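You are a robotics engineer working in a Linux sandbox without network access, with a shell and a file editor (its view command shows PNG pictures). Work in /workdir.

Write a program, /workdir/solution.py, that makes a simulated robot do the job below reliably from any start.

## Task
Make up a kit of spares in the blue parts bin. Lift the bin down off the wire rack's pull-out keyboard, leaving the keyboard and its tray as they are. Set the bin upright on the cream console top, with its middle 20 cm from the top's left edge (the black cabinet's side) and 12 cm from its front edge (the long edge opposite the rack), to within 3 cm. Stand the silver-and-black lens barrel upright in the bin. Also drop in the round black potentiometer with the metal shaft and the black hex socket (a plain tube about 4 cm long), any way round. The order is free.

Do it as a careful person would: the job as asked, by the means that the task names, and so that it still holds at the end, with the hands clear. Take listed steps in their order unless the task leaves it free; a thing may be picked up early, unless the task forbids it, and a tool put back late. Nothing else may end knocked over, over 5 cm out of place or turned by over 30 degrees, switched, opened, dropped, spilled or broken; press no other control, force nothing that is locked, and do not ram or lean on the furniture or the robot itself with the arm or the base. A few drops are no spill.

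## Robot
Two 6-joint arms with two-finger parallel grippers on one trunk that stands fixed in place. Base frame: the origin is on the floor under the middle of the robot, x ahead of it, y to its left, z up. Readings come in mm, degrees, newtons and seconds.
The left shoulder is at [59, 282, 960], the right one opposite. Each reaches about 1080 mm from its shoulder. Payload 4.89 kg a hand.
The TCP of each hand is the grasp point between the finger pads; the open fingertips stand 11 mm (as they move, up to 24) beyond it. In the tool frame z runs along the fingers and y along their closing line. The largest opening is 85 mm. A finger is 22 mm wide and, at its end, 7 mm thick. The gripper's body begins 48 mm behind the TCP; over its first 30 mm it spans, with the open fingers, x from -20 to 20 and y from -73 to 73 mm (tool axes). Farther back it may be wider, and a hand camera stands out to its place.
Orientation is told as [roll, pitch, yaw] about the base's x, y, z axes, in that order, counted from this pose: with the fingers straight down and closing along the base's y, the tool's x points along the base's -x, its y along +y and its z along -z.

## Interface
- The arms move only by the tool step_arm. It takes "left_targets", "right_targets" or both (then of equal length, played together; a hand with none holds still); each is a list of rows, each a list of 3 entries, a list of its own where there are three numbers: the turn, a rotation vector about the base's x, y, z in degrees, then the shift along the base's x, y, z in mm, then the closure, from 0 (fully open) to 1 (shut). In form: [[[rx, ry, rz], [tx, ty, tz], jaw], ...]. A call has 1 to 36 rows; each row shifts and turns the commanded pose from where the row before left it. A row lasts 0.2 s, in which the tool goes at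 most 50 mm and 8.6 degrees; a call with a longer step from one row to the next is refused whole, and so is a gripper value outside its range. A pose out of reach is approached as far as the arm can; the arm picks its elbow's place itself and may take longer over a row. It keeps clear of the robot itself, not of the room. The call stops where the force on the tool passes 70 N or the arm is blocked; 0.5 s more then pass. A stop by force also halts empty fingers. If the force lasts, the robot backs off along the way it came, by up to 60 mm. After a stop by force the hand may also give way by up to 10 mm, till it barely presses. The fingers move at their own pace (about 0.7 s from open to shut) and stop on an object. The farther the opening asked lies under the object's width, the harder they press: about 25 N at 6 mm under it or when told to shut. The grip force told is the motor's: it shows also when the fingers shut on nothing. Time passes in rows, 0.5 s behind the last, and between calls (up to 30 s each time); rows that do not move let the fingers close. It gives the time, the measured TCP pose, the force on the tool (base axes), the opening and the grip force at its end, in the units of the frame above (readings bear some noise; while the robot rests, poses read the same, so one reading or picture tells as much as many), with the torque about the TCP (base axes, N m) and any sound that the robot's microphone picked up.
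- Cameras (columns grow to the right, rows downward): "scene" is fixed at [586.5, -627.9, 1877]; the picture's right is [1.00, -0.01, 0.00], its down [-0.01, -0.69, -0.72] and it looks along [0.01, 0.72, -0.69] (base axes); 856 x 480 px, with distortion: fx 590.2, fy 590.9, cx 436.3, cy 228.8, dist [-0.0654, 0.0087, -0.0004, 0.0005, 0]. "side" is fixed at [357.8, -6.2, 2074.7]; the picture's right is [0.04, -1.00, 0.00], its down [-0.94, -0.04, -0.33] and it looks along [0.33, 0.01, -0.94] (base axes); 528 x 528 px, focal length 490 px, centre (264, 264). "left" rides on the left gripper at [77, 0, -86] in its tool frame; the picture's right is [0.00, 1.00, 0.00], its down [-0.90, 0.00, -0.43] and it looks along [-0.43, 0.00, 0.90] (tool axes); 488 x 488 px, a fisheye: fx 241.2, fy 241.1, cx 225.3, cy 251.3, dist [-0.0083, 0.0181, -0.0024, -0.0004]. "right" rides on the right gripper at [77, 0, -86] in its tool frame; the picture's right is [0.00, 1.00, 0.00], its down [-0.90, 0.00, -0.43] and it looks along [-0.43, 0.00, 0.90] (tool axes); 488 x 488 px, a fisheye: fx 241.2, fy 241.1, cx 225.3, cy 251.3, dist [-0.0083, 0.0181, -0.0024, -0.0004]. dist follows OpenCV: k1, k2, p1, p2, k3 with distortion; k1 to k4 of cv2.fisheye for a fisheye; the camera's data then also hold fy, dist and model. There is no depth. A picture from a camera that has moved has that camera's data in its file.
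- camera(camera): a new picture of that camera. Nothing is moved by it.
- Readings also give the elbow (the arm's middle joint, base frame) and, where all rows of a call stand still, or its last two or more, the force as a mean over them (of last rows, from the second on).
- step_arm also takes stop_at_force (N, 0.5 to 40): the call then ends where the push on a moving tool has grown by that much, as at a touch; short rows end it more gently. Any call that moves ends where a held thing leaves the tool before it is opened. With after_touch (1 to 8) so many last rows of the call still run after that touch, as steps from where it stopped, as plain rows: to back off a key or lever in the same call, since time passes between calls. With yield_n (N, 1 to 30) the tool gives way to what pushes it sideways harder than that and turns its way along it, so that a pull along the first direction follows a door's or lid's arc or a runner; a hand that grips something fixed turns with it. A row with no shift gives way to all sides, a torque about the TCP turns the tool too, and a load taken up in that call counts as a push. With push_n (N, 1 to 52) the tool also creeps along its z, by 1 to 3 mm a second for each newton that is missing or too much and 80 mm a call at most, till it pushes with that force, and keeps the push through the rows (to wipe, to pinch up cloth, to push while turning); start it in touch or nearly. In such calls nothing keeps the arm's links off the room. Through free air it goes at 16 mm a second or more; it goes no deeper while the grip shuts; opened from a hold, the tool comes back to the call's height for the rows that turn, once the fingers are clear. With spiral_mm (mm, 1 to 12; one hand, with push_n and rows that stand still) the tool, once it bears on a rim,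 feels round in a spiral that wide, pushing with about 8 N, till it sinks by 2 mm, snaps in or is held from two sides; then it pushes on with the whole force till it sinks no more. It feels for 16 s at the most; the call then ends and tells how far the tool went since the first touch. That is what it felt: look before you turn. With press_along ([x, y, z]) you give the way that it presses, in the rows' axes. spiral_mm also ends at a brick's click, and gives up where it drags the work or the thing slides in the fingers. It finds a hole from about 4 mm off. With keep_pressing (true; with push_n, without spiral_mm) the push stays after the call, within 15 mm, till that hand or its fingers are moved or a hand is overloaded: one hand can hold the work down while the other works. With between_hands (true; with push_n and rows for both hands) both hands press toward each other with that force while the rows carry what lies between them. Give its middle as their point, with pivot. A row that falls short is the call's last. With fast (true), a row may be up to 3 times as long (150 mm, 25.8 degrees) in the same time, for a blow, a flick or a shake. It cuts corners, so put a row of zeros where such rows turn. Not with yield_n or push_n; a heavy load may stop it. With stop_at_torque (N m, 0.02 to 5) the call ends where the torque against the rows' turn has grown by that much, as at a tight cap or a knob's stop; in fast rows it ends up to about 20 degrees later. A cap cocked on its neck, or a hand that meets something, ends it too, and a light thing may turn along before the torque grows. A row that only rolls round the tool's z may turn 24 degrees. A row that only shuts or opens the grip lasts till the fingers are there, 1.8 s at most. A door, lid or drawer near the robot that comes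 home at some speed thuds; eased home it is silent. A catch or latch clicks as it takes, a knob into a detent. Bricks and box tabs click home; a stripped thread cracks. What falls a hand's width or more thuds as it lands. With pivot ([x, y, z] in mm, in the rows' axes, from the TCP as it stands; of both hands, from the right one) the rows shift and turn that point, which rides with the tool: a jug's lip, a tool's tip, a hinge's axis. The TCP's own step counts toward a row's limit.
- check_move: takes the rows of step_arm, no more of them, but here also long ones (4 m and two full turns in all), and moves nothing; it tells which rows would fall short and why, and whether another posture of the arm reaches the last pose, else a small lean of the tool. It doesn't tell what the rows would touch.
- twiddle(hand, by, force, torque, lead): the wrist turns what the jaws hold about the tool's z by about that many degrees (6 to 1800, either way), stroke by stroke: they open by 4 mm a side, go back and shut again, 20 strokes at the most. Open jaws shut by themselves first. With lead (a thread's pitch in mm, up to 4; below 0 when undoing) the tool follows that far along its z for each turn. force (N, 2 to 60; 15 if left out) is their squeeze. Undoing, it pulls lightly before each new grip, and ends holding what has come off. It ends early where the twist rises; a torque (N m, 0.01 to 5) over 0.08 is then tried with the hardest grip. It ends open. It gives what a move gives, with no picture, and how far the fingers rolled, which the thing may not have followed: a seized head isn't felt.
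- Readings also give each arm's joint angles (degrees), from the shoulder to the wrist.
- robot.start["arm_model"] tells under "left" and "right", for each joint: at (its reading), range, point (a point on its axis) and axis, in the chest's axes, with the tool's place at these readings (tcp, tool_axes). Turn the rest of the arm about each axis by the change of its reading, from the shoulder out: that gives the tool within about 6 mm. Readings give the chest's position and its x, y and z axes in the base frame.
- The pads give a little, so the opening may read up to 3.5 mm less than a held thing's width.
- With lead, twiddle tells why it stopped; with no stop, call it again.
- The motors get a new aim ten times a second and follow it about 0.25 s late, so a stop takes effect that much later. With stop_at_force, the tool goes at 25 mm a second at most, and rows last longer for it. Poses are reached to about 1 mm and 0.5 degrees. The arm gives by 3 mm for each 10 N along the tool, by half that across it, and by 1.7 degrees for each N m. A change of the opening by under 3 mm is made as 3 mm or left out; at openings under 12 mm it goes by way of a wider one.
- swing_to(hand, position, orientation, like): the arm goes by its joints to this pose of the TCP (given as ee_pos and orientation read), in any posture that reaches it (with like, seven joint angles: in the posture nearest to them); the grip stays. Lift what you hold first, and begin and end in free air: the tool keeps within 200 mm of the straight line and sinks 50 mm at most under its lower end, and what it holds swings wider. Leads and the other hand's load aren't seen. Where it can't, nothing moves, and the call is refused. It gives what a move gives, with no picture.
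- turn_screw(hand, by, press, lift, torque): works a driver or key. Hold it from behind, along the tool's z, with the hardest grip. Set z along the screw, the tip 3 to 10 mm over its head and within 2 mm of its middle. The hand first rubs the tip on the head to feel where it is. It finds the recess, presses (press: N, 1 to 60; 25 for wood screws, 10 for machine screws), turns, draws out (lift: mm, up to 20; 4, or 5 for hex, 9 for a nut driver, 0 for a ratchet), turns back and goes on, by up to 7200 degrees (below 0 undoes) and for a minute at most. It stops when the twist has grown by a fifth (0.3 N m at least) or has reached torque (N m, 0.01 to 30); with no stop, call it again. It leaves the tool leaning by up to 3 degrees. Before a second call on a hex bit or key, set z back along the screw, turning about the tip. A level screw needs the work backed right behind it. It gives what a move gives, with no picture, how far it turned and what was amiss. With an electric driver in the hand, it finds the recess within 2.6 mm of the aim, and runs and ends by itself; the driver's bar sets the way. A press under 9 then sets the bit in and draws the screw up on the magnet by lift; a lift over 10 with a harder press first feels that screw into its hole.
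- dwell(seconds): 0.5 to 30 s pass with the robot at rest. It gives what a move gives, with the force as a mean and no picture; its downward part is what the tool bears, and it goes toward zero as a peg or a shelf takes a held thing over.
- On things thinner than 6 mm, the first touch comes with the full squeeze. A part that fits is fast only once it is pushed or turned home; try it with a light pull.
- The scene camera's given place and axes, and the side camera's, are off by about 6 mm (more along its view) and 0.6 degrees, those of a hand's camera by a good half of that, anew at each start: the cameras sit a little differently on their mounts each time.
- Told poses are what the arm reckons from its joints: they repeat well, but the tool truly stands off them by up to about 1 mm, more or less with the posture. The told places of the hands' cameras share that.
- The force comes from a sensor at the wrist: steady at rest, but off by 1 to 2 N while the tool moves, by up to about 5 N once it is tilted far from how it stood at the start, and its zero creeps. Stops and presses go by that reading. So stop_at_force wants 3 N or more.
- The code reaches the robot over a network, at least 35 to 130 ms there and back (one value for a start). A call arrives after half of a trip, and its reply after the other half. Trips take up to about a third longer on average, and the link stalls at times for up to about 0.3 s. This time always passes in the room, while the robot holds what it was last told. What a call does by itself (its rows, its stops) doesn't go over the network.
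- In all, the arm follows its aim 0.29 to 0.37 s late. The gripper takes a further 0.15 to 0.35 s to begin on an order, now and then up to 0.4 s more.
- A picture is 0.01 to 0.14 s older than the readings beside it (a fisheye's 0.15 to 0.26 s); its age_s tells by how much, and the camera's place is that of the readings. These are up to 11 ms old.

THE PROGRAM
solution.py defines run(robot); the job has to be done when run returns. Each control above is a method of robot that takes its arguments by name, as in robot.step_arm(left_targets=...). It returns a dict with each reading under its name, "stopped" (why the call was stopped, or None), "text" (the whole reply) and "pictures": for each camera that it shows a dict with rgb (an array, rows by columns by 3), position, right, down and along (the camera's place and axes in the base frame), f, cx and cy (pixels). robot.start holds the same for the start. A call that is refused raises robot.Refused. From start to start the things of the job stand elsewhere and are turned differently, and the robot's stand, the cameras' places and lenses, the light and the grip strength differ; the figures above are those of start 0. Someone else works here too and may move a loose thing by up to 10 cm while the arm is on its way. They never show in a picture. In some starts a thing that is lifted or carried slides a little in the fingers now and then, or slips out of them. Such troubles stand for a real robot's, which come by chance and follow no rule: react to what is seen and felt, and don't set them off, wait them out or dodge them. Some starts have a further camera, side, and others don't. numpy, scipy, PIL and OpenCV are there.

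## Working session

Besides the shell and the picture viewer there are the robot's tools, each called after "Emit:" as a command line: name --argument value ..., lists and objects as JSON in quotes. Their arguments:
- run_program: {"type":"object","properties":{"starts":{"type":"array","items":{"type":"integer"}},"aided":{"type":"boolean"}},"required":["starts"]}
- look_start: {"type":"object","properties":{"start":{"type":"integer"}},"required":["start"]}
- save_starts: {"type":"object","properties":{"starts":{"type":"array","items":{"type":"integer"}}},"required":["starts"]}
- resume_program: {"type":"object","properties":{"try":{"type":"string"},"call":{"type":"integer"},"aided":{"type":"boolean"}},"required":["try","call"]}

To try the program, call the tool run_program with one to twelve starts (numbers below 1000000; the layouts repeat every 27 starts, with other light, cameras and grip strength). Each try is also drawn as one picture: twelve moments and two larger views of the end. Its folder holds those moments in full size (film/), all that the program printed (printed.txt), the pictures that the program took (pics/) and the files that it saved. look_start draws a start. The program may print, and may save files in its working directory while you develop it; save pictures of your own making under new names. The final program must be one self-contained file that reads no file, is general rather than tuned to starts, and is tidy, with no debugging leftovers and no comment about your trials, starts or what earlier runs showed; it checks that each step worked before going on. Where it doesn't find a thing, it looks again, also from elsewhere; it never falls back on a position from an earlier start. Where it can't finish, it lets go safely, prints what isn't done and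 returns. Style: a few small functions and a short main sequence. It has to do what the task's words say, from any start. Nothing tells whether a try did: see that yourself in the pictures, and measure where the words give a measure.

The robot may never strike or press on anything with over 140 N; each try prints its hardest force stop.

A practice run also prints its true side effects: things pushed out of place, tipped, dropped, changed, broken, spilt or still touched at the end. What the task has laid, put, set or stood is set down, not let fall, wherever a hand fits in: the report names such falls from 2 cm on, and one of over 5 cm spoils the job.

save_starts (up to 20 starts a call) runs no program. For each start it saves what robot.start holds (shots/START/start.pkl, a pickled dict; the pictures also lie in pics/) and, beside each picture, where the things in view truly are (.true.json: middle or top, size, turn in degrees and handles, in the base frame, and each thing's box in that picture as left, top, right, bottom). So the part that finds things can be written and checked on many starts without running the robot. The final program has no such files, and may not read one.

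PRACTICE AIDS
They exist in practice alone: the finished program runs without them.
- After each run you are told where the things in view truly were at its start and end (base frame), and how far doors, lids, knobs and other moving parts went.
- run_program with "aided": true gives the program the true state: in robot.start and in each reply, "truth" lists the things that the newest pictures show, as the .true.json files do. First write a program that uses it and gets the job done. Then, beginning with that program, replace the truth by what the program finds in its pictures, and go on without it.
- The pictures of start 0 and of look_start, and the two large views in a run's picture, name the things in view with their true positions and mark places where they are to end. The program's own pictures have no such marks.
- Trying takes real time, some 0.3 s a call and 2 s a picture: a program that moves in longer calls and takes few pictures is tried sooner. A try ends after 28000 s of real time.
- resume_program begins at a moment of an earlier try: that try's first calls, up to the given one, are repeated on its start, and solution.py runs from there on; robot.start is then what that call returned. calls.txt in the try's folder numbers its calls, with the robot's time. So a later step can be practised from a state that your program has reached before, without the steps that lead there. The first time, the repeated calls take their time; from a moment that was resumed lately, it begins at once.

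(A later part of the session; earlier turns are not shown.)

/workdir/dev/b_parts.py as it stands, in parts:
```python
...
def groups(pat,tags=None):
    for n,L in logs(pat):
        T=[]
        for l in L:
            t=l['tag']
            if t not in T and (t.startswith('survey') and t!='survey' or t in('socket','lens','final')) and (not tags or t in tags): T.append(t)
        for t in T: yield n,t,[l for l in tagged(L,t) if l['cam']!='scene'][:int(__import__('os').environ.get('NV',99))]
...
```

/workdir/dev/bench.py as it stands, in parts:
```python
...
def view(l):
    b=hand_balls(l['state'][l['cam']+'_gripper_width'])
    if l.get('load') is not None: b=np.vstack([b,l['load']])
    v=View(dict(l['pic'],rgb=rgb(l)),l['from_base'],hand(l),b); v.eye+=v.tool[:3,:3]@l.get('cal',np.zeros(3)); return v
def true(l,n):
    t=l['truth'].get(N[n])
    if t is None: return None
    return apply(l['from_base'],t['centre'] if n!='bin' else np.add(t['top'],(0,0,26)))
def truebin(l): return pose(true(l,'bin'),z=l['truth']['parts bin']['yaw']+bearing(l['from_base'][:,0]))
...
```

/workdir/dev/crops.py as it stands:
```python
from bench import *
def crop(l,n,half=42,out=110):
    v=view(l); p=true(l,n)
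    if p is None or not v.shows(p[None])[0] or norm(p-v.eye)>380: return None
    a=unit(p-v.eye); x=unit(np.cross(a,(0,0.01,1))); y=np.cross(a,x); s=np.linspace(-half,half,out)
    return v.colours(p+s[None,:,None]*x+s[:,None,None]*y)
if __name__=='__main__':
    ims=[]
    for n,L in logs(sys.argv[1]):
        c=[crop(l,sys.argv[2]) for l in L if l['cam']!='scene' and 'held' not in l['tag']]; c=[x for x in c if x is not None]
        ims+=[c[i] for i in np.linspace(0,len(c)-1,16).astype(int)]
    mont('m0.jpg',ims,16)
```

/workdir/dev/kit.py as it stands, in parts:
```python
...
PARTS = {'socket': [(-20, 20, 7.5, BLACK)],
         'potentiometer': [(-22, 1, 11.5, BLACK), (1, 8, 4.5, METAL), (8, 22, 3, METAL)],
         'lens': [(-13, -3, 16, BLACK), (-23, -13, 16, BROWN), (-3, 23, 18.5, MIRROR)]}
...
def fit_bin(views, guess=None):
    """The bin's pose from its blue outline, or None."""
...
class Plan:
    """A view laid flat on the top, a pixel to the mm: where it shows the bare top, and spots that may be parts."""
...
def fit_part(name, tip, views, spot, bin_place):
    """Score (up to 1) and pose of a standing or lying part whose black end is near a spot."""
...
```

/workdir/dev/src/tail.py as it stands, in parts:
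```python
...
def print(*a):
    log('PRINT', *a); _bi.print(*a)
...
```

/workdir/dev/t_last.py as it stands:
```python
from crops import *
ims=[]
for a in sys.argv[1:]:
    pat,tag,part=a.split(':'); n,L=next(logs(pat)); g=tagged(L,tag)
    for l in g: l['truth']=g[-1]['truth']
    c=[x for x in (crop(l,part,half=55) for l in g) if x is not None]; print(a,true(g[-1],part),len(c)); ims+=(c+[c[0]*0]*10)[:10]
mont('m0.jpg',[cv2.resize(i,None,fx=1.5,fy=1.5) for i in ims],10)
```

Emit:
run_program --starts '[67,68,69,70]' --aided true

```text
start 67: the program ran to its end; ended at 482 s after 243 calls; force stops 0; side effects: none; picture: runs/013_start67/film.png
truly, at the start (base frame, mm): parts bin top [755.0, 119.0, 1240.0], turned -45.0 degrees; console top top [544.0, 49.0, 920.0], turned -45.0 degrees; focus lens middle [529.0, -133.0, 943.0], turned -143.0 degrees; ten turn potentiometer middle [808.0, -73.0, 931.0], turned -70.0 degrees; hex socket middle [758.0, -74.0, 927.0], turned 80.0 degrees; tape measure middle [676.0, -116.0, 958.0], turned -45.0 degrees; record sheet middle [672.0, -132.0, 920.0], its own corners [[563.0, -130.0, 920.0], [662.0, -240.0, 920.0], [781.0, -133.0, 920.0], [682.0, -23.0, 921.0]], 100% lying open; gauge bar middle [762.0, -235.0, 922.0], turned -125.0 degrees; steel straightedge middle [800.0, -244.0, 923.0], turned -125.0 degrees; wrapping film roll middle [887.0, -292.0, 1035.0], turned -45.0 degrees; tray keyboard escape key middle [682.0, 296.0, 1237.0], slid to -0.0 (shut 0.0, open 3.0); tray keyboard space key middle [704.0, 130.0, 1229.0], slid to -0.0 (shut 0.0, open 3.0); keyboard tray middle [753.0, 89.0, 1195.0], slid to 200.0 (shut 0.0, open 200.0)
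truly, at the end (base frame, mm): parts bin top [437.0, 86.0, 924.0], turned -45.0 degrees; console top top [544.0, 49.0, 920.0], turned -45.0 degrees; focus lens middle [410.0, 115.0, 947.0], turned -70.0 degrees; ten turn potentiometer middle [457.0, 23.0, 936.0], turned 84.0 degrees; hex socket middle [488.0, 79.0, 931.0], turned 42.0 degrees; right cabinet door middle [449.0, 765.0, 1331.0], turned to 0.0 degrees (shut 0.0, open 96.0); monitor menu button middle [737.0, 373.0, 1372.0], slid to -0.0 (shut 0.0, open 2.0); tray keyboard escape key middle [682.0, 296.0, 1237.0], slid to -0.0 (shut 0.0, open 3.0); monitor minus button middle [754.0, 355.0, 1372.0], slid to -0.0 (shut 0.0, open 2.0); cabinet handle middle [304.0, 858.0, 1266.0], turned to -0.0 degrees (shut 0.0, open 80.0); monitor plus button middle [772.0, 338.0, 1372.0], slid to -0.0 (shut 0.0, open 2.0); monitor size button middle [790.0, 320.0, 1372.0], slid to -0.0 (shut 0.0, open 2.0)
truly, parts that move: tray keyboard escape key slides from 0 (shut) to 3 (open) mm: -0 at the start, -0 to -0 on the way, -0 at the end; tray keyboard space key slides from 0 (shut) to 3 (open) mm: -0 at the start, -0 to -0 on the way, -0 at the end; keyboard tray slides from 0 (shut) to 200 (open) mm: 200 at the start, 200 to 200 on the way, 200 at the end; fuse case lid turns from 0 (shut) to 160 (open) degrees: -0 at the start, -0 to -0 on the way, -0 at the end; tip box lid turns from 0 (shut) to 150 (open) degrees: -0 at the start, -0 to -0 on the way, -0 at the end; right cabinet door turns from 0 (shut) to 96 (open) degrees: 0 at the start, 0 to 0 on the way, 0 at the end; monitor menu button slides from 0 (shut) to 2 (open) mm: -0 at the start, -0 to -0 on the way, -0 at the end; monitor minus button slides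 from 0 (shut) to 2 (open) mm: -0 at the start, -0 to -0 on the way, -0 at the end
Looking again: the right arm stopped short: None.
Looking again: the socket is not where it was.
Looking again: the right arm stopped short: None.
Looking again: the right arm stopped short: None.
The kit is made up.

start 68: the program ran to its end; ended at 648 s after 289 calls; force stops 0; side effects: none; picture: runs/013_start68/film.png
truly, at the start (base frame, mm): parts bin top [860.0, 153.0, 1240.0], turned -45.0 degrees; console top top [651.0, 85.0, 920.0], turned -45.0 degrees; focus lens middle [605.0, -59.0, 943.0], turned 156.0 degrees; ten turn potentiometer middle [914.0, -37.0, 931.0], turned -70.0 degrees; hex socket middle [864.0, -38.0, 927.0], turned 80.0 degrees; tray keyboard escape key middle [788.0, 331.0, 1237.0], slid to -0.0 (shut 0.0, open 3.0); tray keyboard space key middle [810.0, 165.0, 1229.0], slid to -0.0 (shut 0.0, open 3.0); keyboard tray middle [859.0, 124.0, 1195.0], slid to 200.0 (shut 0.0, open 200.0); monitor plus button middle [878.0, 373.0, 1372.0], slid to -0.0 (shut 0.0, open 2.0); tray keyboard middle [890.0, 146.0, 1217.0], turned -45.0 degrees; fuse case lid middle [735.0, 106.0, 932.0], turned to -0.0 degrees (shut 0.0, open 160.0); steel tweezers middle [787.0, 324.0, 923.0], turned -45.0 degrees; micro fuse middle [723.0, 97.0, 927.0], turned -107.0 degrees; tweezer leg middle [787.0, 331.0, 923.0], turned to -0.0 degrees (shut 0.0, open 4.0); monitor size button middle [896.0, 355.0, 1372.0], slid to -0.0 (shut 0.0, open 2.0); micro fuse middle [719.0, 85.0, 927.0], turned -107.0 degrees
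truly, at the end (base frame, mm): parts bin top [544.0, 121.0, 924.0], turned -44.0 degrees; console top top [651.0, 85.0, 920.0], turned -45.0 degrees; focus lens middle [514.0, 149.0, 947.0], turned 121.0 degrees; ten turn potentiometer middle [549.0, 125.0, 936.0], turned -132.0 degrees; hex socket middle [595.0, 115.0, 931.0], turned 11.0 degrees; right cabinet door middle [555.0, 800.0, 1331.0], turned to 0.0 degrees (shut 0.0, open 96.0); cabinet handle middle [410.0, 893.0, 1266.0], turned to -0.0 degrees (shut 0.0, open 80.0)
truly, parts that move: tray keyboard escape key slides from 0 (shut) to 3 (open) mm: -0 at the start, -0 to -0 on the way, -0 at the end; tray keyboard space key slides from 0 (shut) to 3 (open) mm: -0 at the start, -0 to -0 on the way, -0 at the end; keyboard tray slides from 0 (shut) to 200 (open) mm: 200 at the start, 200 to 200 on the way, 200 at the end; monitor plus button slides from 0 (shut) to 2 (open) mm: -0 at the start, -0 to -0 on the way, -0 at the end; fuse case lid turns from 0 (shut) to 160 (open) degrees: -0 at the start, -0 to -0 on the way, -0 at the end; tweezer leg turns from 0 (shut) to 4 (open) degrees: -0 at the start, -0 to -0 on the way, -0 at the end; monitor size button slides from 0 (shut) to 2 (open) mm: -0 at the start, -0 to -0 on the way, -0 at the end; tip box lid turns from 0 (shut) to 150 (open) degrees: -0 at the start, -0 to -0 on the way, -0 at the end
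Looking again: the right arm stopped short: None.
Looking again: the right arm stopped short: None.
Looking again: the lens was missed.
Looking again: the right arm stopped short: None.
Looking again: the lens is not where it was.
The kit is made up.

start 69: the program ran to its end; ended at 752 s after 368 calls; force stops 0; side effects: none; picture: runs/013_start69/film.png
truly, at the start (base frame, mm): parts bin top [860.0, 82.0, 1240.0], turned -45.0 degrees; console top top [651.0, 14.0, 920.0], turned -45.0 degrees; focus lens middle [658.0, 148.0, 943.0], turned 158.0 degrees; ten turn potentiometer middle [914.0, -108.0, 931.0], turned -70.0 degrees; hex socket middle [864.0, -109.0, 927.0], turned 80.0 degrees; tray keyboard escape key middle [788.0, 261.0, 1237.0], slid to -0.0 (shut 0.0, open 3.0); tray keyboard space key middle [810.0, 95.0, 1229.0], slid to -0.0 (shut 0.0, open 3.0); monitor menu button middle [843.0, 337.0, 1372.0], slid to -0.0 (shut 0.0, open 2.0); monitor minus button middle [860.0, 320.0, 1372.0], slid to -0.0 (shut 0.0, open 2.0); monitor plus button middle [878.0, 302.0, 1372.0], slid to -0.0 (shut 0.0, open 2.0); monitor size button middle [896.0, 284.0, 1372.0], slid to -0.0 (shut 0.0, open 2.0); steel tweezers middle [787.0, 254.0, 923.0], turned -45.0 degrees; tape measure middle [782.0, -151.0, 958.0], turned -45.0 degrees; tweezer leg middle [787.0, 261.0, 923.0], turned to -0.0 degrees (shut 0.0, open 4.0); keyboard tray middle [859.0, 54.0, 1195.0], slid to 200.0 (shut 0.0, open 200.0); black spudger middle [800.0, 276.0, 922.0], turned -34.0 degrees
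truly, at the end (base frame, mm): parts bin top [543.0, -21.0, 924.0], turned -1.0 degrees; console top top [651.0, 14.0, 920.0], turned -45.0 degrees; focus lens middle [500.0, -20.0, 947.0], turned -161.0 degrees; ten turn potentiometer middle [655.0, 20.0, 942.0], turned 122.0 degrees; hex socket middle [612.0, -9.0, 931.0], turned -149.0 degrees; right cabinet door middle [555.0, 730.0, 1331.0], turned to 0.0 degrees (shut 0.0, open 96.0); cabinet handle middle [410.0, 822.0, 1266.0], turned to -0.0 degrees (shut 0.0, open 80.0)
truly, parts that move: tray keyboard escape key slides from 0 (shut) to 3 (open) mm: -0 at the start, -0 to -0 on the way, -0 at the end; tray keyboard space key slides from 0 (shut) to 3 (open) mm: -0 at the start, -0 to -0 on the way, -0 at the end; monitor menu button slides from 0 (shut) to 2 (open) mm: -0 at the start, -0 to -0 on the way, -0 at the end; monitor minus button slides from 0 (shut) to 2 (open) mm: -0 at the start, -0 to -0 on the way, -0 at the end; monitor plus button slides from 0 (shut) to 2 (open) mm: -0 at the start, -0 to -0 on the way, -0 at the end; monitor size button slides from 0 (shut) to 2 (open) mm: -0 at the start, -0 to -0 on the way, -0 at the end; tweezer leg turns from 0 (shut) to 4 (open) degrees: -0 at the start, -0 to -0 on the way, -0 at the end; keyboard tray slides from 0 (shut) to 200 (open) mm: 200 at the start, 200 to 200 on the way, 200 at the end
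Looking again: the right arm stopped short: None.
Looking again: the right arm stopped short: stopped in row 9 (right hand): the held thing left the tool; the commanded pose is now the measured one.
Looking again: the right arm stopped short: None.
Looking again: the right arm stopped short: stopped in row 6 (right hand): the held thing left the tool; the commanded pose is now the measured one.
Looking again: the right arm stopped short: None.
Looking again: the potentiometer is not where it was.
Looking again: the potentiometer did not come up.
Looking again: the potentiometer was missed.
Looking again: the potentiometer was missed.
Looking again: the potentiometer is not where it was.
Looking again: the potentiometer is not where it was.
Looking again: the potentiometer was missed.
Not seen in place: the bin, the potentiometer.

start 70: the program ran to its end; ended at 569 s after 270 calls; force stops 0; side effects: focus lens tipped; focus lens was let fall 4 cm into its place; picture: runs/013_start70/film.png
truly, at the start (base frame, mm): parts bin top [860.0, 83.0, 1240.0], turned -45.0 degrees; console top top [651.0, 14.0, 920.0], turned -45.0 degrees; focus lens middle [645.0, 110.0, 943.0], turned 34.0 degrees; ten turn potentiometer middle [914.0, -108.0, 931.0], turned -70.0 degrees; hex socket middle [864.0, -109.0, 927.0], turned 80.0 degrees; tape measure middle [782.0, -151.0, 958.0], turned -45.0 degrees; record sheet middle [778.0, -167.0, 920.0], its own corners [[669.0, -165.0, 920.0], [768.0, -275.0, 920.0], [887.0, -168.0, 920.0], [788.0, -58.0, 921.0]], 100% lying open
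truly, at the end (base frame, mm): parts bin top [545.0, 49.0, 924.0], turned -45.0 degrees; console top top [651.0, 14.0, 920.0], turned -45.0 degrees; focus lens middle [649.0, 89.0, 938.0], turned -68.0 degrees; ten turn potentiometer middle [551.0, 1.0, 936.0], turned 75.0 degrees; hex socket middle [592.0, 43.0, 931.0], turned 2.0 degrees; right cabinet door middle [555.0, 730.0, 1331.0], turned to 0.0 degrees (shut 0.0, open 96.0); cabinet handle middle [410.0, 822.0, 1266.0], turned to -0.0 degrees (shut 0.0, open 80.0)
truly, parts that move: tray keyboard space key slides from 0 (shut) to 3 (open) mm: -0 at the start, -0 to -0 on the way, -0 at the end; fuse case lid turns from 0 (shut) to 160 (open) degrees: -0 at the start, -0 to -0 on the way, -0 at the end; keyboard tray slides from 0 (shut) to 200 (open) mm: 200 at the start, 200 to 200 on the way, 200 at the end; tray keyboard escape key slides from 0 (shut) to 3 (open) mm: -0 at the start, -0 to -0 on the way, -0 at the end; tip box lid turns from 0 (shut) to 150 (open) degrees: -0 at the start, -0 to -0 on the way, -0 at the end; right cabinet door turns from 0 (shut) to 96 (open) degrees: 0 at the start, 0 to 0 on the way, 0 at the end; cabinet handle turns from 0 (shut) to 80 (open) degrees: -0 at the start, -0 to -0 on the way, -0 at the end; tweezer leg turns from 0 (shut) to 4 (open) degrees: -0 at the start, -0 to -0 on the way, -0 at the end
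Looking again: the right arm stopped short: None.
Looking again: the right arm stopped short: None.
Looking again: the right arm stopped short: None.
Looking again: there is no clear way to take the lens.
Looking again: there is no clear way to take the lens.
Looking again: there is no clear way to take the lens.
Looking again: there is no clear way to take the lens.
Looking again: there is no clear way to take the lens.
Not seen in place: the lens.
```

```bash
cd /workdir/runs; for s in 67 68; do echo == $s; grep -v "score\|mount\|top \|console" 013_start$s/out.txt | sed 's/cpu [0-9]*//; s/  */ /g' | cut -c1-190 | awk '/survey 2/{p=1} p' | grep -v " way \| track " ; done
```

```text
== 67
 96 survey 2 bin [199. 120. 30.] e1 soc [539. 233. 8.]L e1 pot [575. 269. 12.]L e2 len [418. 29. 23.]S e2 ring:0.46 soc90:0.5 pot90:0.48 
 96 plan socket right cost 8.2 op 35.0 head -257 z [-0.07, 0.3, -0.95] room 12 goal [239. 149. 12.] room 17 
 115 shut w 15.9 at [542. 226. 27.] F [-1.1, 0.0, 1.1]
 121 CHAOS drop socket [470. 215. 72.]
 123 PRINT Looking again: the right arm stopped short: None.
 143 survey 3 bin [199. 120. 29.] e1 soc [506. 212. 8.]L e3 pot [576. 268. 12.]L e2 len [418. 29. 23.]S e2 ring:0.46 soc90:0.33 pot90:0.48 
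 143 plan socket right cost 9.2 op 35.0 head -261 z [0.19, 0.14, -0.97] room 9 goal [240. 149. 12.] room 18 
 157 PRINT Looking again: the socket is not where it was.
 178 survey 4 bin [199. 120. 29.] e1 soc [506. 213. 8.]L e3 pot [576. 269. 12.]L e1 len [418. 29. 23.]S e2 ring:0.45 soc90:0.33 pot90:0.46 
 178 plan socket right cost 9.2 op 35.0 head -262 z [0.19, 0.13, -0.97] room 8 goal [240. 149. 12.] room 18 
 196 shut w 14.7 at [502. 210. 31.] F [0.4, 0.5, 1.3]
 212 lowered to 0.2 w 14.4
 233 survey 5 bin [199. 120. 29.] e1 soc [242. 150. 12.]L e1 pot [576. 269. 12.]L e2 len [419. 29. 23.]S e2 ring:0.45 soc90:0.57 pot90:0.44 
 233 plan potentiometer right cost 10.0 op 43.0 head -211 z [-0.27, 0.36, -0.89] room 11 goal [199. 120. 16.] room 11 
 252 shut w 23.1 at [592. 256. 31.] F [-1.1, -0.9, 1.3]
 258 CHAOS drop potentiometer [569. 241. 66.]
 259 PRINT Looking again: the right arm stopped short: None.
 280 survey 6 bin [199. 120. 29.] e1 soc [242. 151. 12.]L e1 pot [530. 245. 12.]L e2 len [419. 29. 23.]S e2 ring:0.46 soc90:0.57 pot90:0.44 
 280 plan potentiometer right cost 5.2 op 43.0 head -59 z [-0.16, 0.26, -0.95] room 9 goal [259. 89. 16.] room 9 
 305 shut w 22.8 at [541. 235. 26.] F [-0.5, -0.2, 1.1]
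 336 lowered to 0.1 w 22.5
 359 survey 7 bin [199. 120. 29.] e2 soc [241. 150. 12.]L e2 pot [259. 88. 16.]L e2 len [419. 30. 23.]S e1 ring:0.45 soc90:0.57 pot90:0.54 
 359 plan lens right cost 0.0 op 57.0 head 75 z [0.0, 0.0, -1.0] room 24 goal [159. 120. 27.] room 12 
 379 shut w 36.3 at [419. 27. 35.] F [0.1, 0.9, 0.3]
 389 CHAOS drop lens [407. 92. 70.]
 390 PRINT Looking again: the right arm stopped short: None.
 410 survey 8 bin [199. 120. 30.] e1 soc [242. 151. 12.]L e1 pot [260. 88. 16.]L e2 len [425. 96. 23.]S e1 ring:0.55 soc90:0.57 pot90:0.55 
 410 plan lens right cost 0.0 op 57.0 head 75 z [0.0, 0.0, -1.0] room 24 goal [159. 121. 27.] room 13 
 431 shut w 36.9 at [425. 97. 35.] F [0.7, 0.2, 0.7]
 448 lowered to 0.2 w 36.9
 472 survey 9 bin [199. 120. 30.] e2 soc [241. 150. 12.]L e2 pot [259. 88. 16.]L e2 len [161. 119. 27.]S e3 ring:0.46 soc90:0.58 pot90:0.52 
 482 PRINT The kit is made up.
== 68
 119 survey 2 bin [201. 119. 30.] e1 soc [540. 231. 8.]L e2 pot [575. 266. 12.]L e2 len [371. 35. 23.]S e0 ring:0.45 soc90:0.5 pot90:0.46 
 119 plan socket right cost 8.2 op 35.0 head -257 z [-0.07, 0.3, -0.95] room 12 goal [241. 150. 12.] room 17 
 139 shut w 16.0 at [542. 224. 28.] F [-0.9, 1.2, 2.1]
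 144 CHAOS drop socket [531. 217. 58.]
 146 PRINT Looking again: the right arm stopped short: None.
 167 survey 3 bin [201. 119. 30.] e1 soc [519. 221. 8.]L e1 pot [577. 267. 12.]L e2 len [372. 35. 23.]S e1 ring:0.45 soc90:0.44 pot90:0.45 
 167 plan socket right cost 7.0 op 35.0 head -260 z [-0.03, 0.2, -0.98] room 9 goal [241. 150. 12.] room 15 
 186 shut w 16.0 at [520. 216. 28.] F [-0.7, 0.6, 0.0]
 203 lowered to 0.4 w 16.0
 225 survey 4 bin [201. 119. 30.] e1 soc [244. 151. 12.]L e2 pot [577. 266. 12.]L e2 len [371. 35. 23.]S e0 ring:0.45 soc90:0.61 pot90:0.44 
 225 plan potentiometer right cost 10.0 op 43.0 head -220 z [-0.26, 0.33, -0.91] room 10 goal [201. 119. 16.] room 13 
 246 shut w 22.7 at [592. 255. 28.] F [-1.1, 0.4, 0.8]
 252 CHAOS drop potentiometer [568. 241. 60.]
 253 PRINT Looking again: the right arm stopped short: None.
 275 survey 5 bin [201. 119. 30.] e1 soc [243. 151. 12.]L e1 pot [586. 300. 12.]L e1 len [371. 35. 23.]S e0 ring:0.44 soc90:0.63 pot90:0.33 
 275 plan potentiometer right cost 16.0 op 43.0 head -235 z [-0.1, 0.44, -0.89] room 1 goal [201. 119. 16.] room 14 
 296 shut w 22.7 at [598. 286. 32.] F [-0.9, 0.7, 1.8]
 312 lowered to 1.3 w 22.7
 334 survey 6 bin [201. 119. 31.] e2 soc [242. 151. 12.]L e1 pot [203. 127. 16.]L e1 len [371. 35. 23.]S e0 ring:0.44 soc90:0.61 pot90:0.58 
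 334 plan lens right cost 0.0 op 57.0 head 90 z [0.0, 0.0, -1.0] room 15 goal [161. 119. 27.] room 10 
 354 shut w 0.0 at [371. 33. 35.] F [0.3, -0.3, -0.5]
 357 PRINT Looking again: the lens was missed.
 361 TRUTH moved lens [369. 134.3 23. ] by 99
 376 survey 7 bin [202. 120. 30.] e1 soc [243. 151. 12.]L e2 pot [203. 127. 16.]L e1 len [370. 135. 23.]S e1 ring:0.52 soc90:0.59 pot90:0.56 
 376 plan lens right cost 0.0 op 57.0 head 75 z [0.0, 0.0, -1.0] room 11 goal [162. 119. 27.] room 16 
 397 shut w 36.8 at [371. 135. 35.] F [-0.1, -0.3, -0.1]
 406 CHAOS drop lens [368. 133. 68.]
 408 PRINT Looking again: the right arm stopped short: None.
 429 survey 8 bin [201. 120. 30.] e1 soc [242. 151. 12.]L e2 pot [202. 127. 16.]L e1 len [359. 104. 18.]L e3 ring:0.23 soc90:0.59 pot90:0.56 len90:0.53 
 429 plan lens right cost 7.0 op 66 head -16 z [0.0, -0.0, -1.0] room 10 goal [400. 100. 18.] room 10 
 469 shut w 46.1 at [358. 104. 22.] F [-0.7, -0.2, 4.2]
 482 lowered to 1.3 w 46.1
 505 survey 9 bin [201. 119. 31.] e2 soc [242. 151. 12.]L e1 pot [203. 127. 16.]L e1 len [394. 94. 18.]L e2 ring:0.22 soc90:0.64 pot90:0.57 len90:0.62 
 505 plan lens right cost 12.2 op 57.0 head -232 z [-0.41, 0.53, -0.74] room 12 goal [161. 119. 27.] room 4 
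 534 PRINT Looking again: the lens is not where it was.
 554 survey 10 bin [201. 119. 30.] e1 soc [243. 151. 12.]L e2 pot [203. 127. 16.]L e1 len [394. 93. 18.]L e2 ring:0.24 soc90:0.61 pot90:0.56 len90:0.59 
 554 plan lens right cost 12.2 op 57.0 head -231 z [-0.42, 0.52, -0.74] room 12 goal [161. 119. 27.] room 4 
 590 shut w 36.5 at [397. 90. 24.] F [0.0, 2.0, 3.0]
 613 lowered to 2.2 w 36.5
 637 survey 11 bin [201. 119. 31.] e1 soc [242. 151. 12.]L e1 pot [201. 127. 16.]L e1 len [161. 117. 27.]S e2 ring:0.5 soc90:0.61 pot90:0.32 
 648 PRINT The kit is made up.
```

```bash
cd /workdir/runs; for s in 69 70; do echo == $s; grep -v "score\|mount\|top \|console" 013_start$s/out.txt | sed 's/cpu [0-9]*//; s/  */ /g; s/ring:.*//' | cut -c1-170 | awk '/survey 3/{p=1} p' | grep -v " track \|arm stopped" | head -52 ; done
```

```text
== 69
 174 survey 3 bin [204. 119. 31.] e1 soc [277. 132. 12.]L e3 pot [574. 269. 12.]L e2 len [210. 272. 23.]S e2 
 174 plan potentiometer right cost 10.0 op 43.0 head -210 z [-0.27, 0.36, -0.89] room 10 goal [224. 119. 16.] room 10 
 196 shut w 23.2 at [591. 255. 31.] F [1.2, -1.0, 0.1]
 199 way 16 [596, 250, 57] [596, 250, 57] [313, 160, 163] [223, 100, 113]
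 206 TRUTH moved potentiometer [522.8 209.9 22. ] by 79
 221 survey 4 bin [204. 119. 31.] e1 soc [277. 132. 12.]L e3 pot [523. 211. 22.]S e1 len [209. 272. 23.]S e3 
 221 plan potentiometer right cost 1.0 op 43.0 head 45 z [0.15, 0.15, -0.98] room 7 goal [224. 89. 26.] room 16 
 245 shut w 22.7 at [523. 210. 26.] F [0.2, -0.1, 0.2]
 247 way 16 [520, 207, 54] [520, 207, 54] [134, 148, 158] [224, 88, 108]
 252 CHAOS drop potentiometer [327. 178. 106.]
 274 survey 5 bin [203. 119. 31.] e1 soc [276. 132. 12.]L e2 pot [369. 156. 12.]L e2 len [210. 272. 23.]S e2 
 274 plan potentiometer right cost 0.2 op 43.0 head -236 z [-0.06, 0.09, -0.99] room 10 goal [223. 89. 16.] room 14 
 296 shut w 22.7 at [363. 163. 26.] F [0.2, -0.8, 0.4]
 299 way 16 [365, 162, 54] [365, 162, 54] [315, 158, 108] [225, 98, 108]
 305 TRUTH moved potentiometer [312.8 199.6 22. ] by 70
 322 survey 6 bin [203. 119. 31.] e1 soc [276. 131. 12.]L e3 pot [304. 205. 12.]L e15 len [209. 272. 23.]S e3 
 322 plan lens right cost 4.0 op 57.0 head 90 z [0.0, 0.41, -0.91] room 14 goal [163. 119. 27.] room 10 
 343 shut w 36.5 at [210. 266. 37.] F [-0.4, -0.5, 1.3]
 346 way 16 [210, 258, 63] [300, 208, 113] [165, 113, 118] [165, 113, 118]
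 351 CHAOS drop lens [221. 251. 70.]
 372 survey 7 bin [203. 119. 30.] e1 soc [277. 131. 12.]L e3 pot [304. 189. 12.]L e17 len [243. 269. 23.]S e2 
 372 plan lens right cost 4.0 op 57.0 head 90 z [0.0, 0.41, -0.91] room 16 goal [163. 119. 27.] room 10 
 390 shut w 36.7 at [244. 263. 36.] F [-0.5, -0.5, 1.0]
 393 way 16 [243, 255, 62] [243, 205, 112] [165, 113, 118] [165, 113, 118]
 402 lowered to 1.4 w 36.5
 426 survey 8 bin [203. 119. 30.] e1 soc [276. 131. 12.]L e3 pot [304. 188. 12.]L e18 len [164. 115. 27.]S e3 
 426 plan potentiometer right cost 3.2 op 43.0 head 35 z [0.09, 0.06, -0.99] room 3 goal [223. 119. 16.] room 11 
 445 PRINT Looking again: the potentiometer is not where it was.
 465 survey 9 bin [203. 119. 30.] e1 soc [277. 131. 12.]L e3 pot [305. 188. 12.]L e17 len [165. 115. 27.]S e3 
 465 plan potentiometer right cost 13.2 op 64 head -233 z [-0.06, 0.08, -0.99] room 7 goal [223. 119. 16.] room 10 
 489 shut w 25.9 at [305. 190. 28.] F [2.4, 0.0, 13.2]
 492 PRINT Looking again: the potentiometer did not come up.
 492 way 16 [305, 185, 42] [305, 185, 42] [306, 187, 46] [306, 187, 46]
 495 lowered to 13.0 w 25.7
 502 TRUTH moved socket [297.8 133.9 11. ] by 23
 502 TRUTH moved lens [219.9 54.9 27. ] by 84
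 502 TRUTH moved bin [248.9 81. 30. ] by 60
 517 survey 10 bin [248. 79. 31.] e3 soc [299. 134. 12.]L e1 pot [298. 190. 12.]L e15 len [219. 54. 27.]S e1 
 517 plan potentiometer right cost 3.0 op 43.0 head -50 z [0.0, -0.0, -1.0] room -1 goal [400. 100. 12.] room 10 
 545 shut w 25.7 at [303. 181. 27.] F [-0.9, -1.0, 5.6]
 549 PRINT Looking again: the potentiometer was missed.
 556 TRUTH moved potentiometer [303.6 183.4 22. ] by 6
 556 TRUTH moved bin [247.5 75.3 30. ] by 6
 571 survey 11 bin [248. 74. 31.] e2 soc [296. 132. 12.]L e2 pot [296. 186. 12.]L e13 len [219. 49. 27.]S e1 
 571 plan potentiometer right cost 0.0 op 43.0 head -46 z [0.0, -0.0, -1.0] room -1 goal [400. 100. 12.] room 13 
 600 shut w 25.7 at [299. 175. 27.] F [1.8, 0.4, 5.6]
 604 PRINT Looking again: the potentiometer was missed.
 610 TRUTH moved socket [289.3 126.9 11. ] by 7
 610 TRUTH moved potentiometer [299.3 177.8 22. ] by 7
 610 TRUTH moved lens [217.8 40. 27. ] by 10
 610 TRUTH moved bin [248.9 69.7 30. ] by 6
 625 survey 12 bin [248. 68. 30.] e2 soc [290. 127. 12.]L e1 pot [288. 181. 12.]L e16 len [216. 39. 27.]S e2 
== 70
 170 survey 3 bin [202. 121. 32.] e2 soc [522. 224. 8.]L e2 pot [576. 270. 12.]L e1 len [229. 237. 23.]S e4 
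 170 plan socket right cost 4.0 op 35.0 head -258 z [-0.04, 0.2, -0.98] room 11 goal [242. 151. 12.] room 10 
 190 shut w 16.0 at [523. 221. 27.] F [-1.0, 0.3, 1.5]
 192 way 16 [524, 216, 54] [524, 216, 54] [336, 182, 142] [149, 148, 229] [239, 148, 109]
 208 lowered to -0.1 w 16.0
 230 survey 4 bin [202. 121. 32.] e2 soc [242. 150. 12.]L e1 pot [577. 271. 12.]L e1 len [229. 237. 23.]S e4 
 230 plan potentiometer right cost 10.0 op 43.0 head -25 z [-0.3, 0.33, -0.89] room 8 goal [202. 91. 16.] room 10 
 255 shut w 22.8 at [592. 260. 30.] F [-1.8, -0.4, 1.6]
 258 way 16 [599, 254, 57] [509, 204, 107] [216, 105, 113] [216, 105, 113]
 266 CHAOS drop potentiometer [348. 150. 110.]
 287 survey 5 bin [202. 121. 32.] e2 soc [241. 150. 12.]L e1 pot [407. 176. 12.]L e1 len [231. 237. 23.]S e3 
 287 plan potentiometer right cost 0.0 op 43.0 head 17 z [0.0, 0.0, -1.0] room 13 goal [242. 91. 16.] room 10 
 312 shut w 22.4 at [398. 173. 25.] F [0.0, 0.6, 1.3]
 315 way 16 [398, 174, 53] [398, 174, 53] [327, 160, 107] [237, 100, 107]
 329 lowered to -0.3 w 22.4
 355 survey 6 bin [202. 121. 32.] e2 soc [241. 150. 12.]L e1 pot [241. 91. 16.]L e1 len [229. 237. 23.]S e4 
 355 plan lens right cost 2.2 op 57.0 head 90 z [0.0, 0.31, -0.95] room 9 goal [162. 121. 27.] room 18 
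 375 shut w 36.5 at [230. 233. 37.] F [-0.7, -0.4, 1.2]
 377 way 6 [230, 226, 63] [230, 226, 113] [255, 178, 118] [165, 118, 118]
 383 CHAOS drop lens [229. 227. 76.]
 405 survey 7 bin [202. 120. 32.] e3 soc [241. 149. 12.]L e1 pot [241. 90. 16.]L e2 len [248. 221. 18.]L e1 
 405 PRINT Looking again: there is no clear way to take the lens.
 434 survey 8 bin [202. 119. 32.] e3 soc [241. 149. 12.]L e1 pot [241. 89. 16.]L e2 len [248. 221. 18.]L e2 
 434 PRINT Looking again: there is no clear way to take the lens.
 466 survey 9 bin [201. 120. 32.] e3 soc [241. 149. 12.]L e1 pot [241. 90. 16.]L e2 len [247. 221. 18.]L e2 
 466 PRINT Looking again: there is no clear way to take the lens.
 496 survey 10 bin [202. 120. 32.] e3 soc [241. 149. 12.]L e1 pot [241. 90. 16.]L e2 len [248. 221. 18.]L e2 
 496 PRINT Looking again: there is no clear way to take the lens.
 525 survey 11 bin [202. 120. 32.] e3 soc [241. 149. 12.]L e1 pot [241. 90. 16.]L e2 len [248. 221. 18.]L e2 
 525 PRINT Looking again: there is no clear way to take the lens.
 554 survey 12 bin [201. 119. 31.] e3 soc [241. 149. 12.]L e1 pot [241. 90. 16.]L e2 len [248. 221. 18.]L e2 
 569 PRINT Not seen in place: the lens.
```

```bash
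cd /workdir/dev; cat > b_post.py <<'E'
from bench import *
from b_parts import groups
def one(a):
    n,tag,g=a; t0=time.time(); V=[view(l) for l in g]; l=g[-1]; B=truebin(l)
    B=B if B[2,3]>100 or fit_bin(V) is None else fit_bin(V)
    sp=[s for v in V for s in Plan(v).spots]; sp=[s for i,s in enumerate(sp) if all(norm(s-o)>7 for o in sp[:i])]
    o=f'{n[9:]} {tag[6:]:2}'; tr={k:true(l,k) for k in PARTS}
    for k in('socket','potentiometer'):
        t=tr[k]; o+=f' | {k[:3]} {t.round().astype(int).tolist()}'.ljust(24)
        for tip in(90,0):
            R=sorted([fit_part(k,tip,V,s,B) for s in sp],key=lambda r:-r[0]); d=lambda r,t=t:norm(r[1][:2,3]-t[:2])
            near=[r for r in R if d(r)<25]; far=[r for r in R if d(r)>=25]
            who=[q[:3] for q in tr if d(far[0],tr[q])<25]
            o+=f' {"SL"[tip>0]} '+(f'{near[0][0]:5.2f} e{d(near[0]):<2.0f}' if near else ' '*9)+f' F{far[0][0]:5.2f}{(who+["   "])[0]}'
    return o
if __name__=='__main__':
    from multiprocessing import Pool
    cv2.setNumThreads(1)
    with Pool(2) as P:
        for r in P.imap(one,groups(sys.argv[1],sys.argv[2].split(','))): print(r,flush=True)
E
export NV=7 OMP_NUM_THREADS=1; python3 b_post.py '013_start69' survey4,survey6,survey7,survey10,survey13,survey15; python3 b_post.py '013_start6[78]' survey1,survey3,survey5,survey9,survey11;  python3 t_last.py 013_start69:survey4:potentiometer 013_start69:survey6:potentiometer 013_start69:survey7:potentiometer 013_start70:survey7:lens 013_start68:survey11:potentiometer
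```

```text
69 4  | soc [274, 133, 11]    L  0.68 e3  F 0.09len S  0.06 e9  F 0.10pot | pot [523, 210, 22]    L  0.18 e9  F 0.28soc S  0.34 e1  F 0.04soc
69 6  | soc [274, 133, 11]    L  0.66 e2  F 0.35pot S  0.06 e9  F 0.22pot | pot [313, 200, 22]    L  0.49 e15 F 0.27soc S  0.59 e2  F 0.03soc
69 7  | soc [274, 133, 11]    L  0.66 e3  F 0.37pot S  0.06 e10 F 0.18pot | pot [313, 200, 22]    L  0.51 e14 F 0.26soc S  0.60 e2  F 0.04soc
69 10 | soc [298, 134, 11]    L  0.73 e1  F 0.31pot S  0.08 e8  F 0.28pot | pot [309, 187, 22]    L  0.52 e11 F 0.30soc S  0.53 e3  F 0.05soc
69 13 | soc [289, 127, 11]    L  0.72 e1  F 0.21pot S  0.08 e9  F 0.21pot | pot [299, 178, 22]    L  0.46 e11 F 0.25soc S  0.52 e3  F 0.04soc
69 15 | soc [289, 127, 11]    L  0.72 e1  F 0.33pot S  0.09 e9  F 0.31pot | pot [299, 178, 22]    L  0.51 e10 F 0.26soc S  0.52 e4  F 0.04soc
67 1  | soc [540, 234, 7]     L  0.47 e1  F 0.08pot S  0.01 e12 F 0.00    | pot [575, 270, 11]    L  0.48 e1  F 0.12soc S  0.18 e10 F-0.01soc
67 3  | soc [506, 216, 7]     L  0.33 e3  F 0.06pot S  0.07 e11 F-0.00    | pot [575, 270, 11]    L  0.48 e2  F 0.06soc S  0.18 e10 F-0.00   
67 5  | soc [241, 152, 11]    L  0.58 e1  F 0.07pot S  0.01 e13 F-0.00    | pot [575, 270, 11]    L  0.44 e2  F 0.03soc S  0.16 e10 F-0.00   
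67 9  | soc [241, 152, 11]    L  0.59 e1  F 0.20pot S  0.01 e12 F 0.11pot | pot [259, 90, 16]     L  0.53 e2  F 0.02soc S  0.18 e9  F 0.00   
68 1  | soc [541, 232, 7]     L  0.49 e1  F 0.06pot S  0.01 e13 F 0.00    | pot [576, 268, 11]    L  0.47 e2  F 0.12soc S  0.17 e10 F 0.00   
68 3  | soc [519, 221, 7]     L  0.44 e1  F 0.07    S  0.08 e11 F-0.00    | pot [576, 268, 11]    L  0.44 e2  F 0.12soc S  0.16 e10 F 0.04soc
68 5  | soc [242, 152, 11]    L  0.62 e1  F 0.10pot S  0.01 e11 F 0.01pot | pot [585, 301, 12]    L  0.33 e1  F 0.12soc S  0.02 e10 F-0.00   
68 9  | soc [242, 152, 11]    L  0.64 e1  F 0.20pot S  0.00 e11 F 0.08pot | pot [202, 127, 16]    L  0.57 e0  F 0.12len S  0.25 e10 F 0.00len
68 11 | soc [242, 152, 11]    L  0.61 e1  F 0.10pot S  0.00 e12 F 0.10pot | pot [202, 127, 16]    L  0.32 e1  F 0.09soc S  0.13 e10 F 0.00   
013_start69:survey4:potentiometer [522.8 209.9  22. ] 5
013_start69:survey6:potentiometer [312.8 199.6  22. ] 6
013_start69:survey7:potentiometer [312.8 199.6  22. ] 6
013_start70:survey7:lens [249.3 221.8  18. ] 4
013_start68:survey11:potentiometer [202.1 126.9  16. ] 5
```

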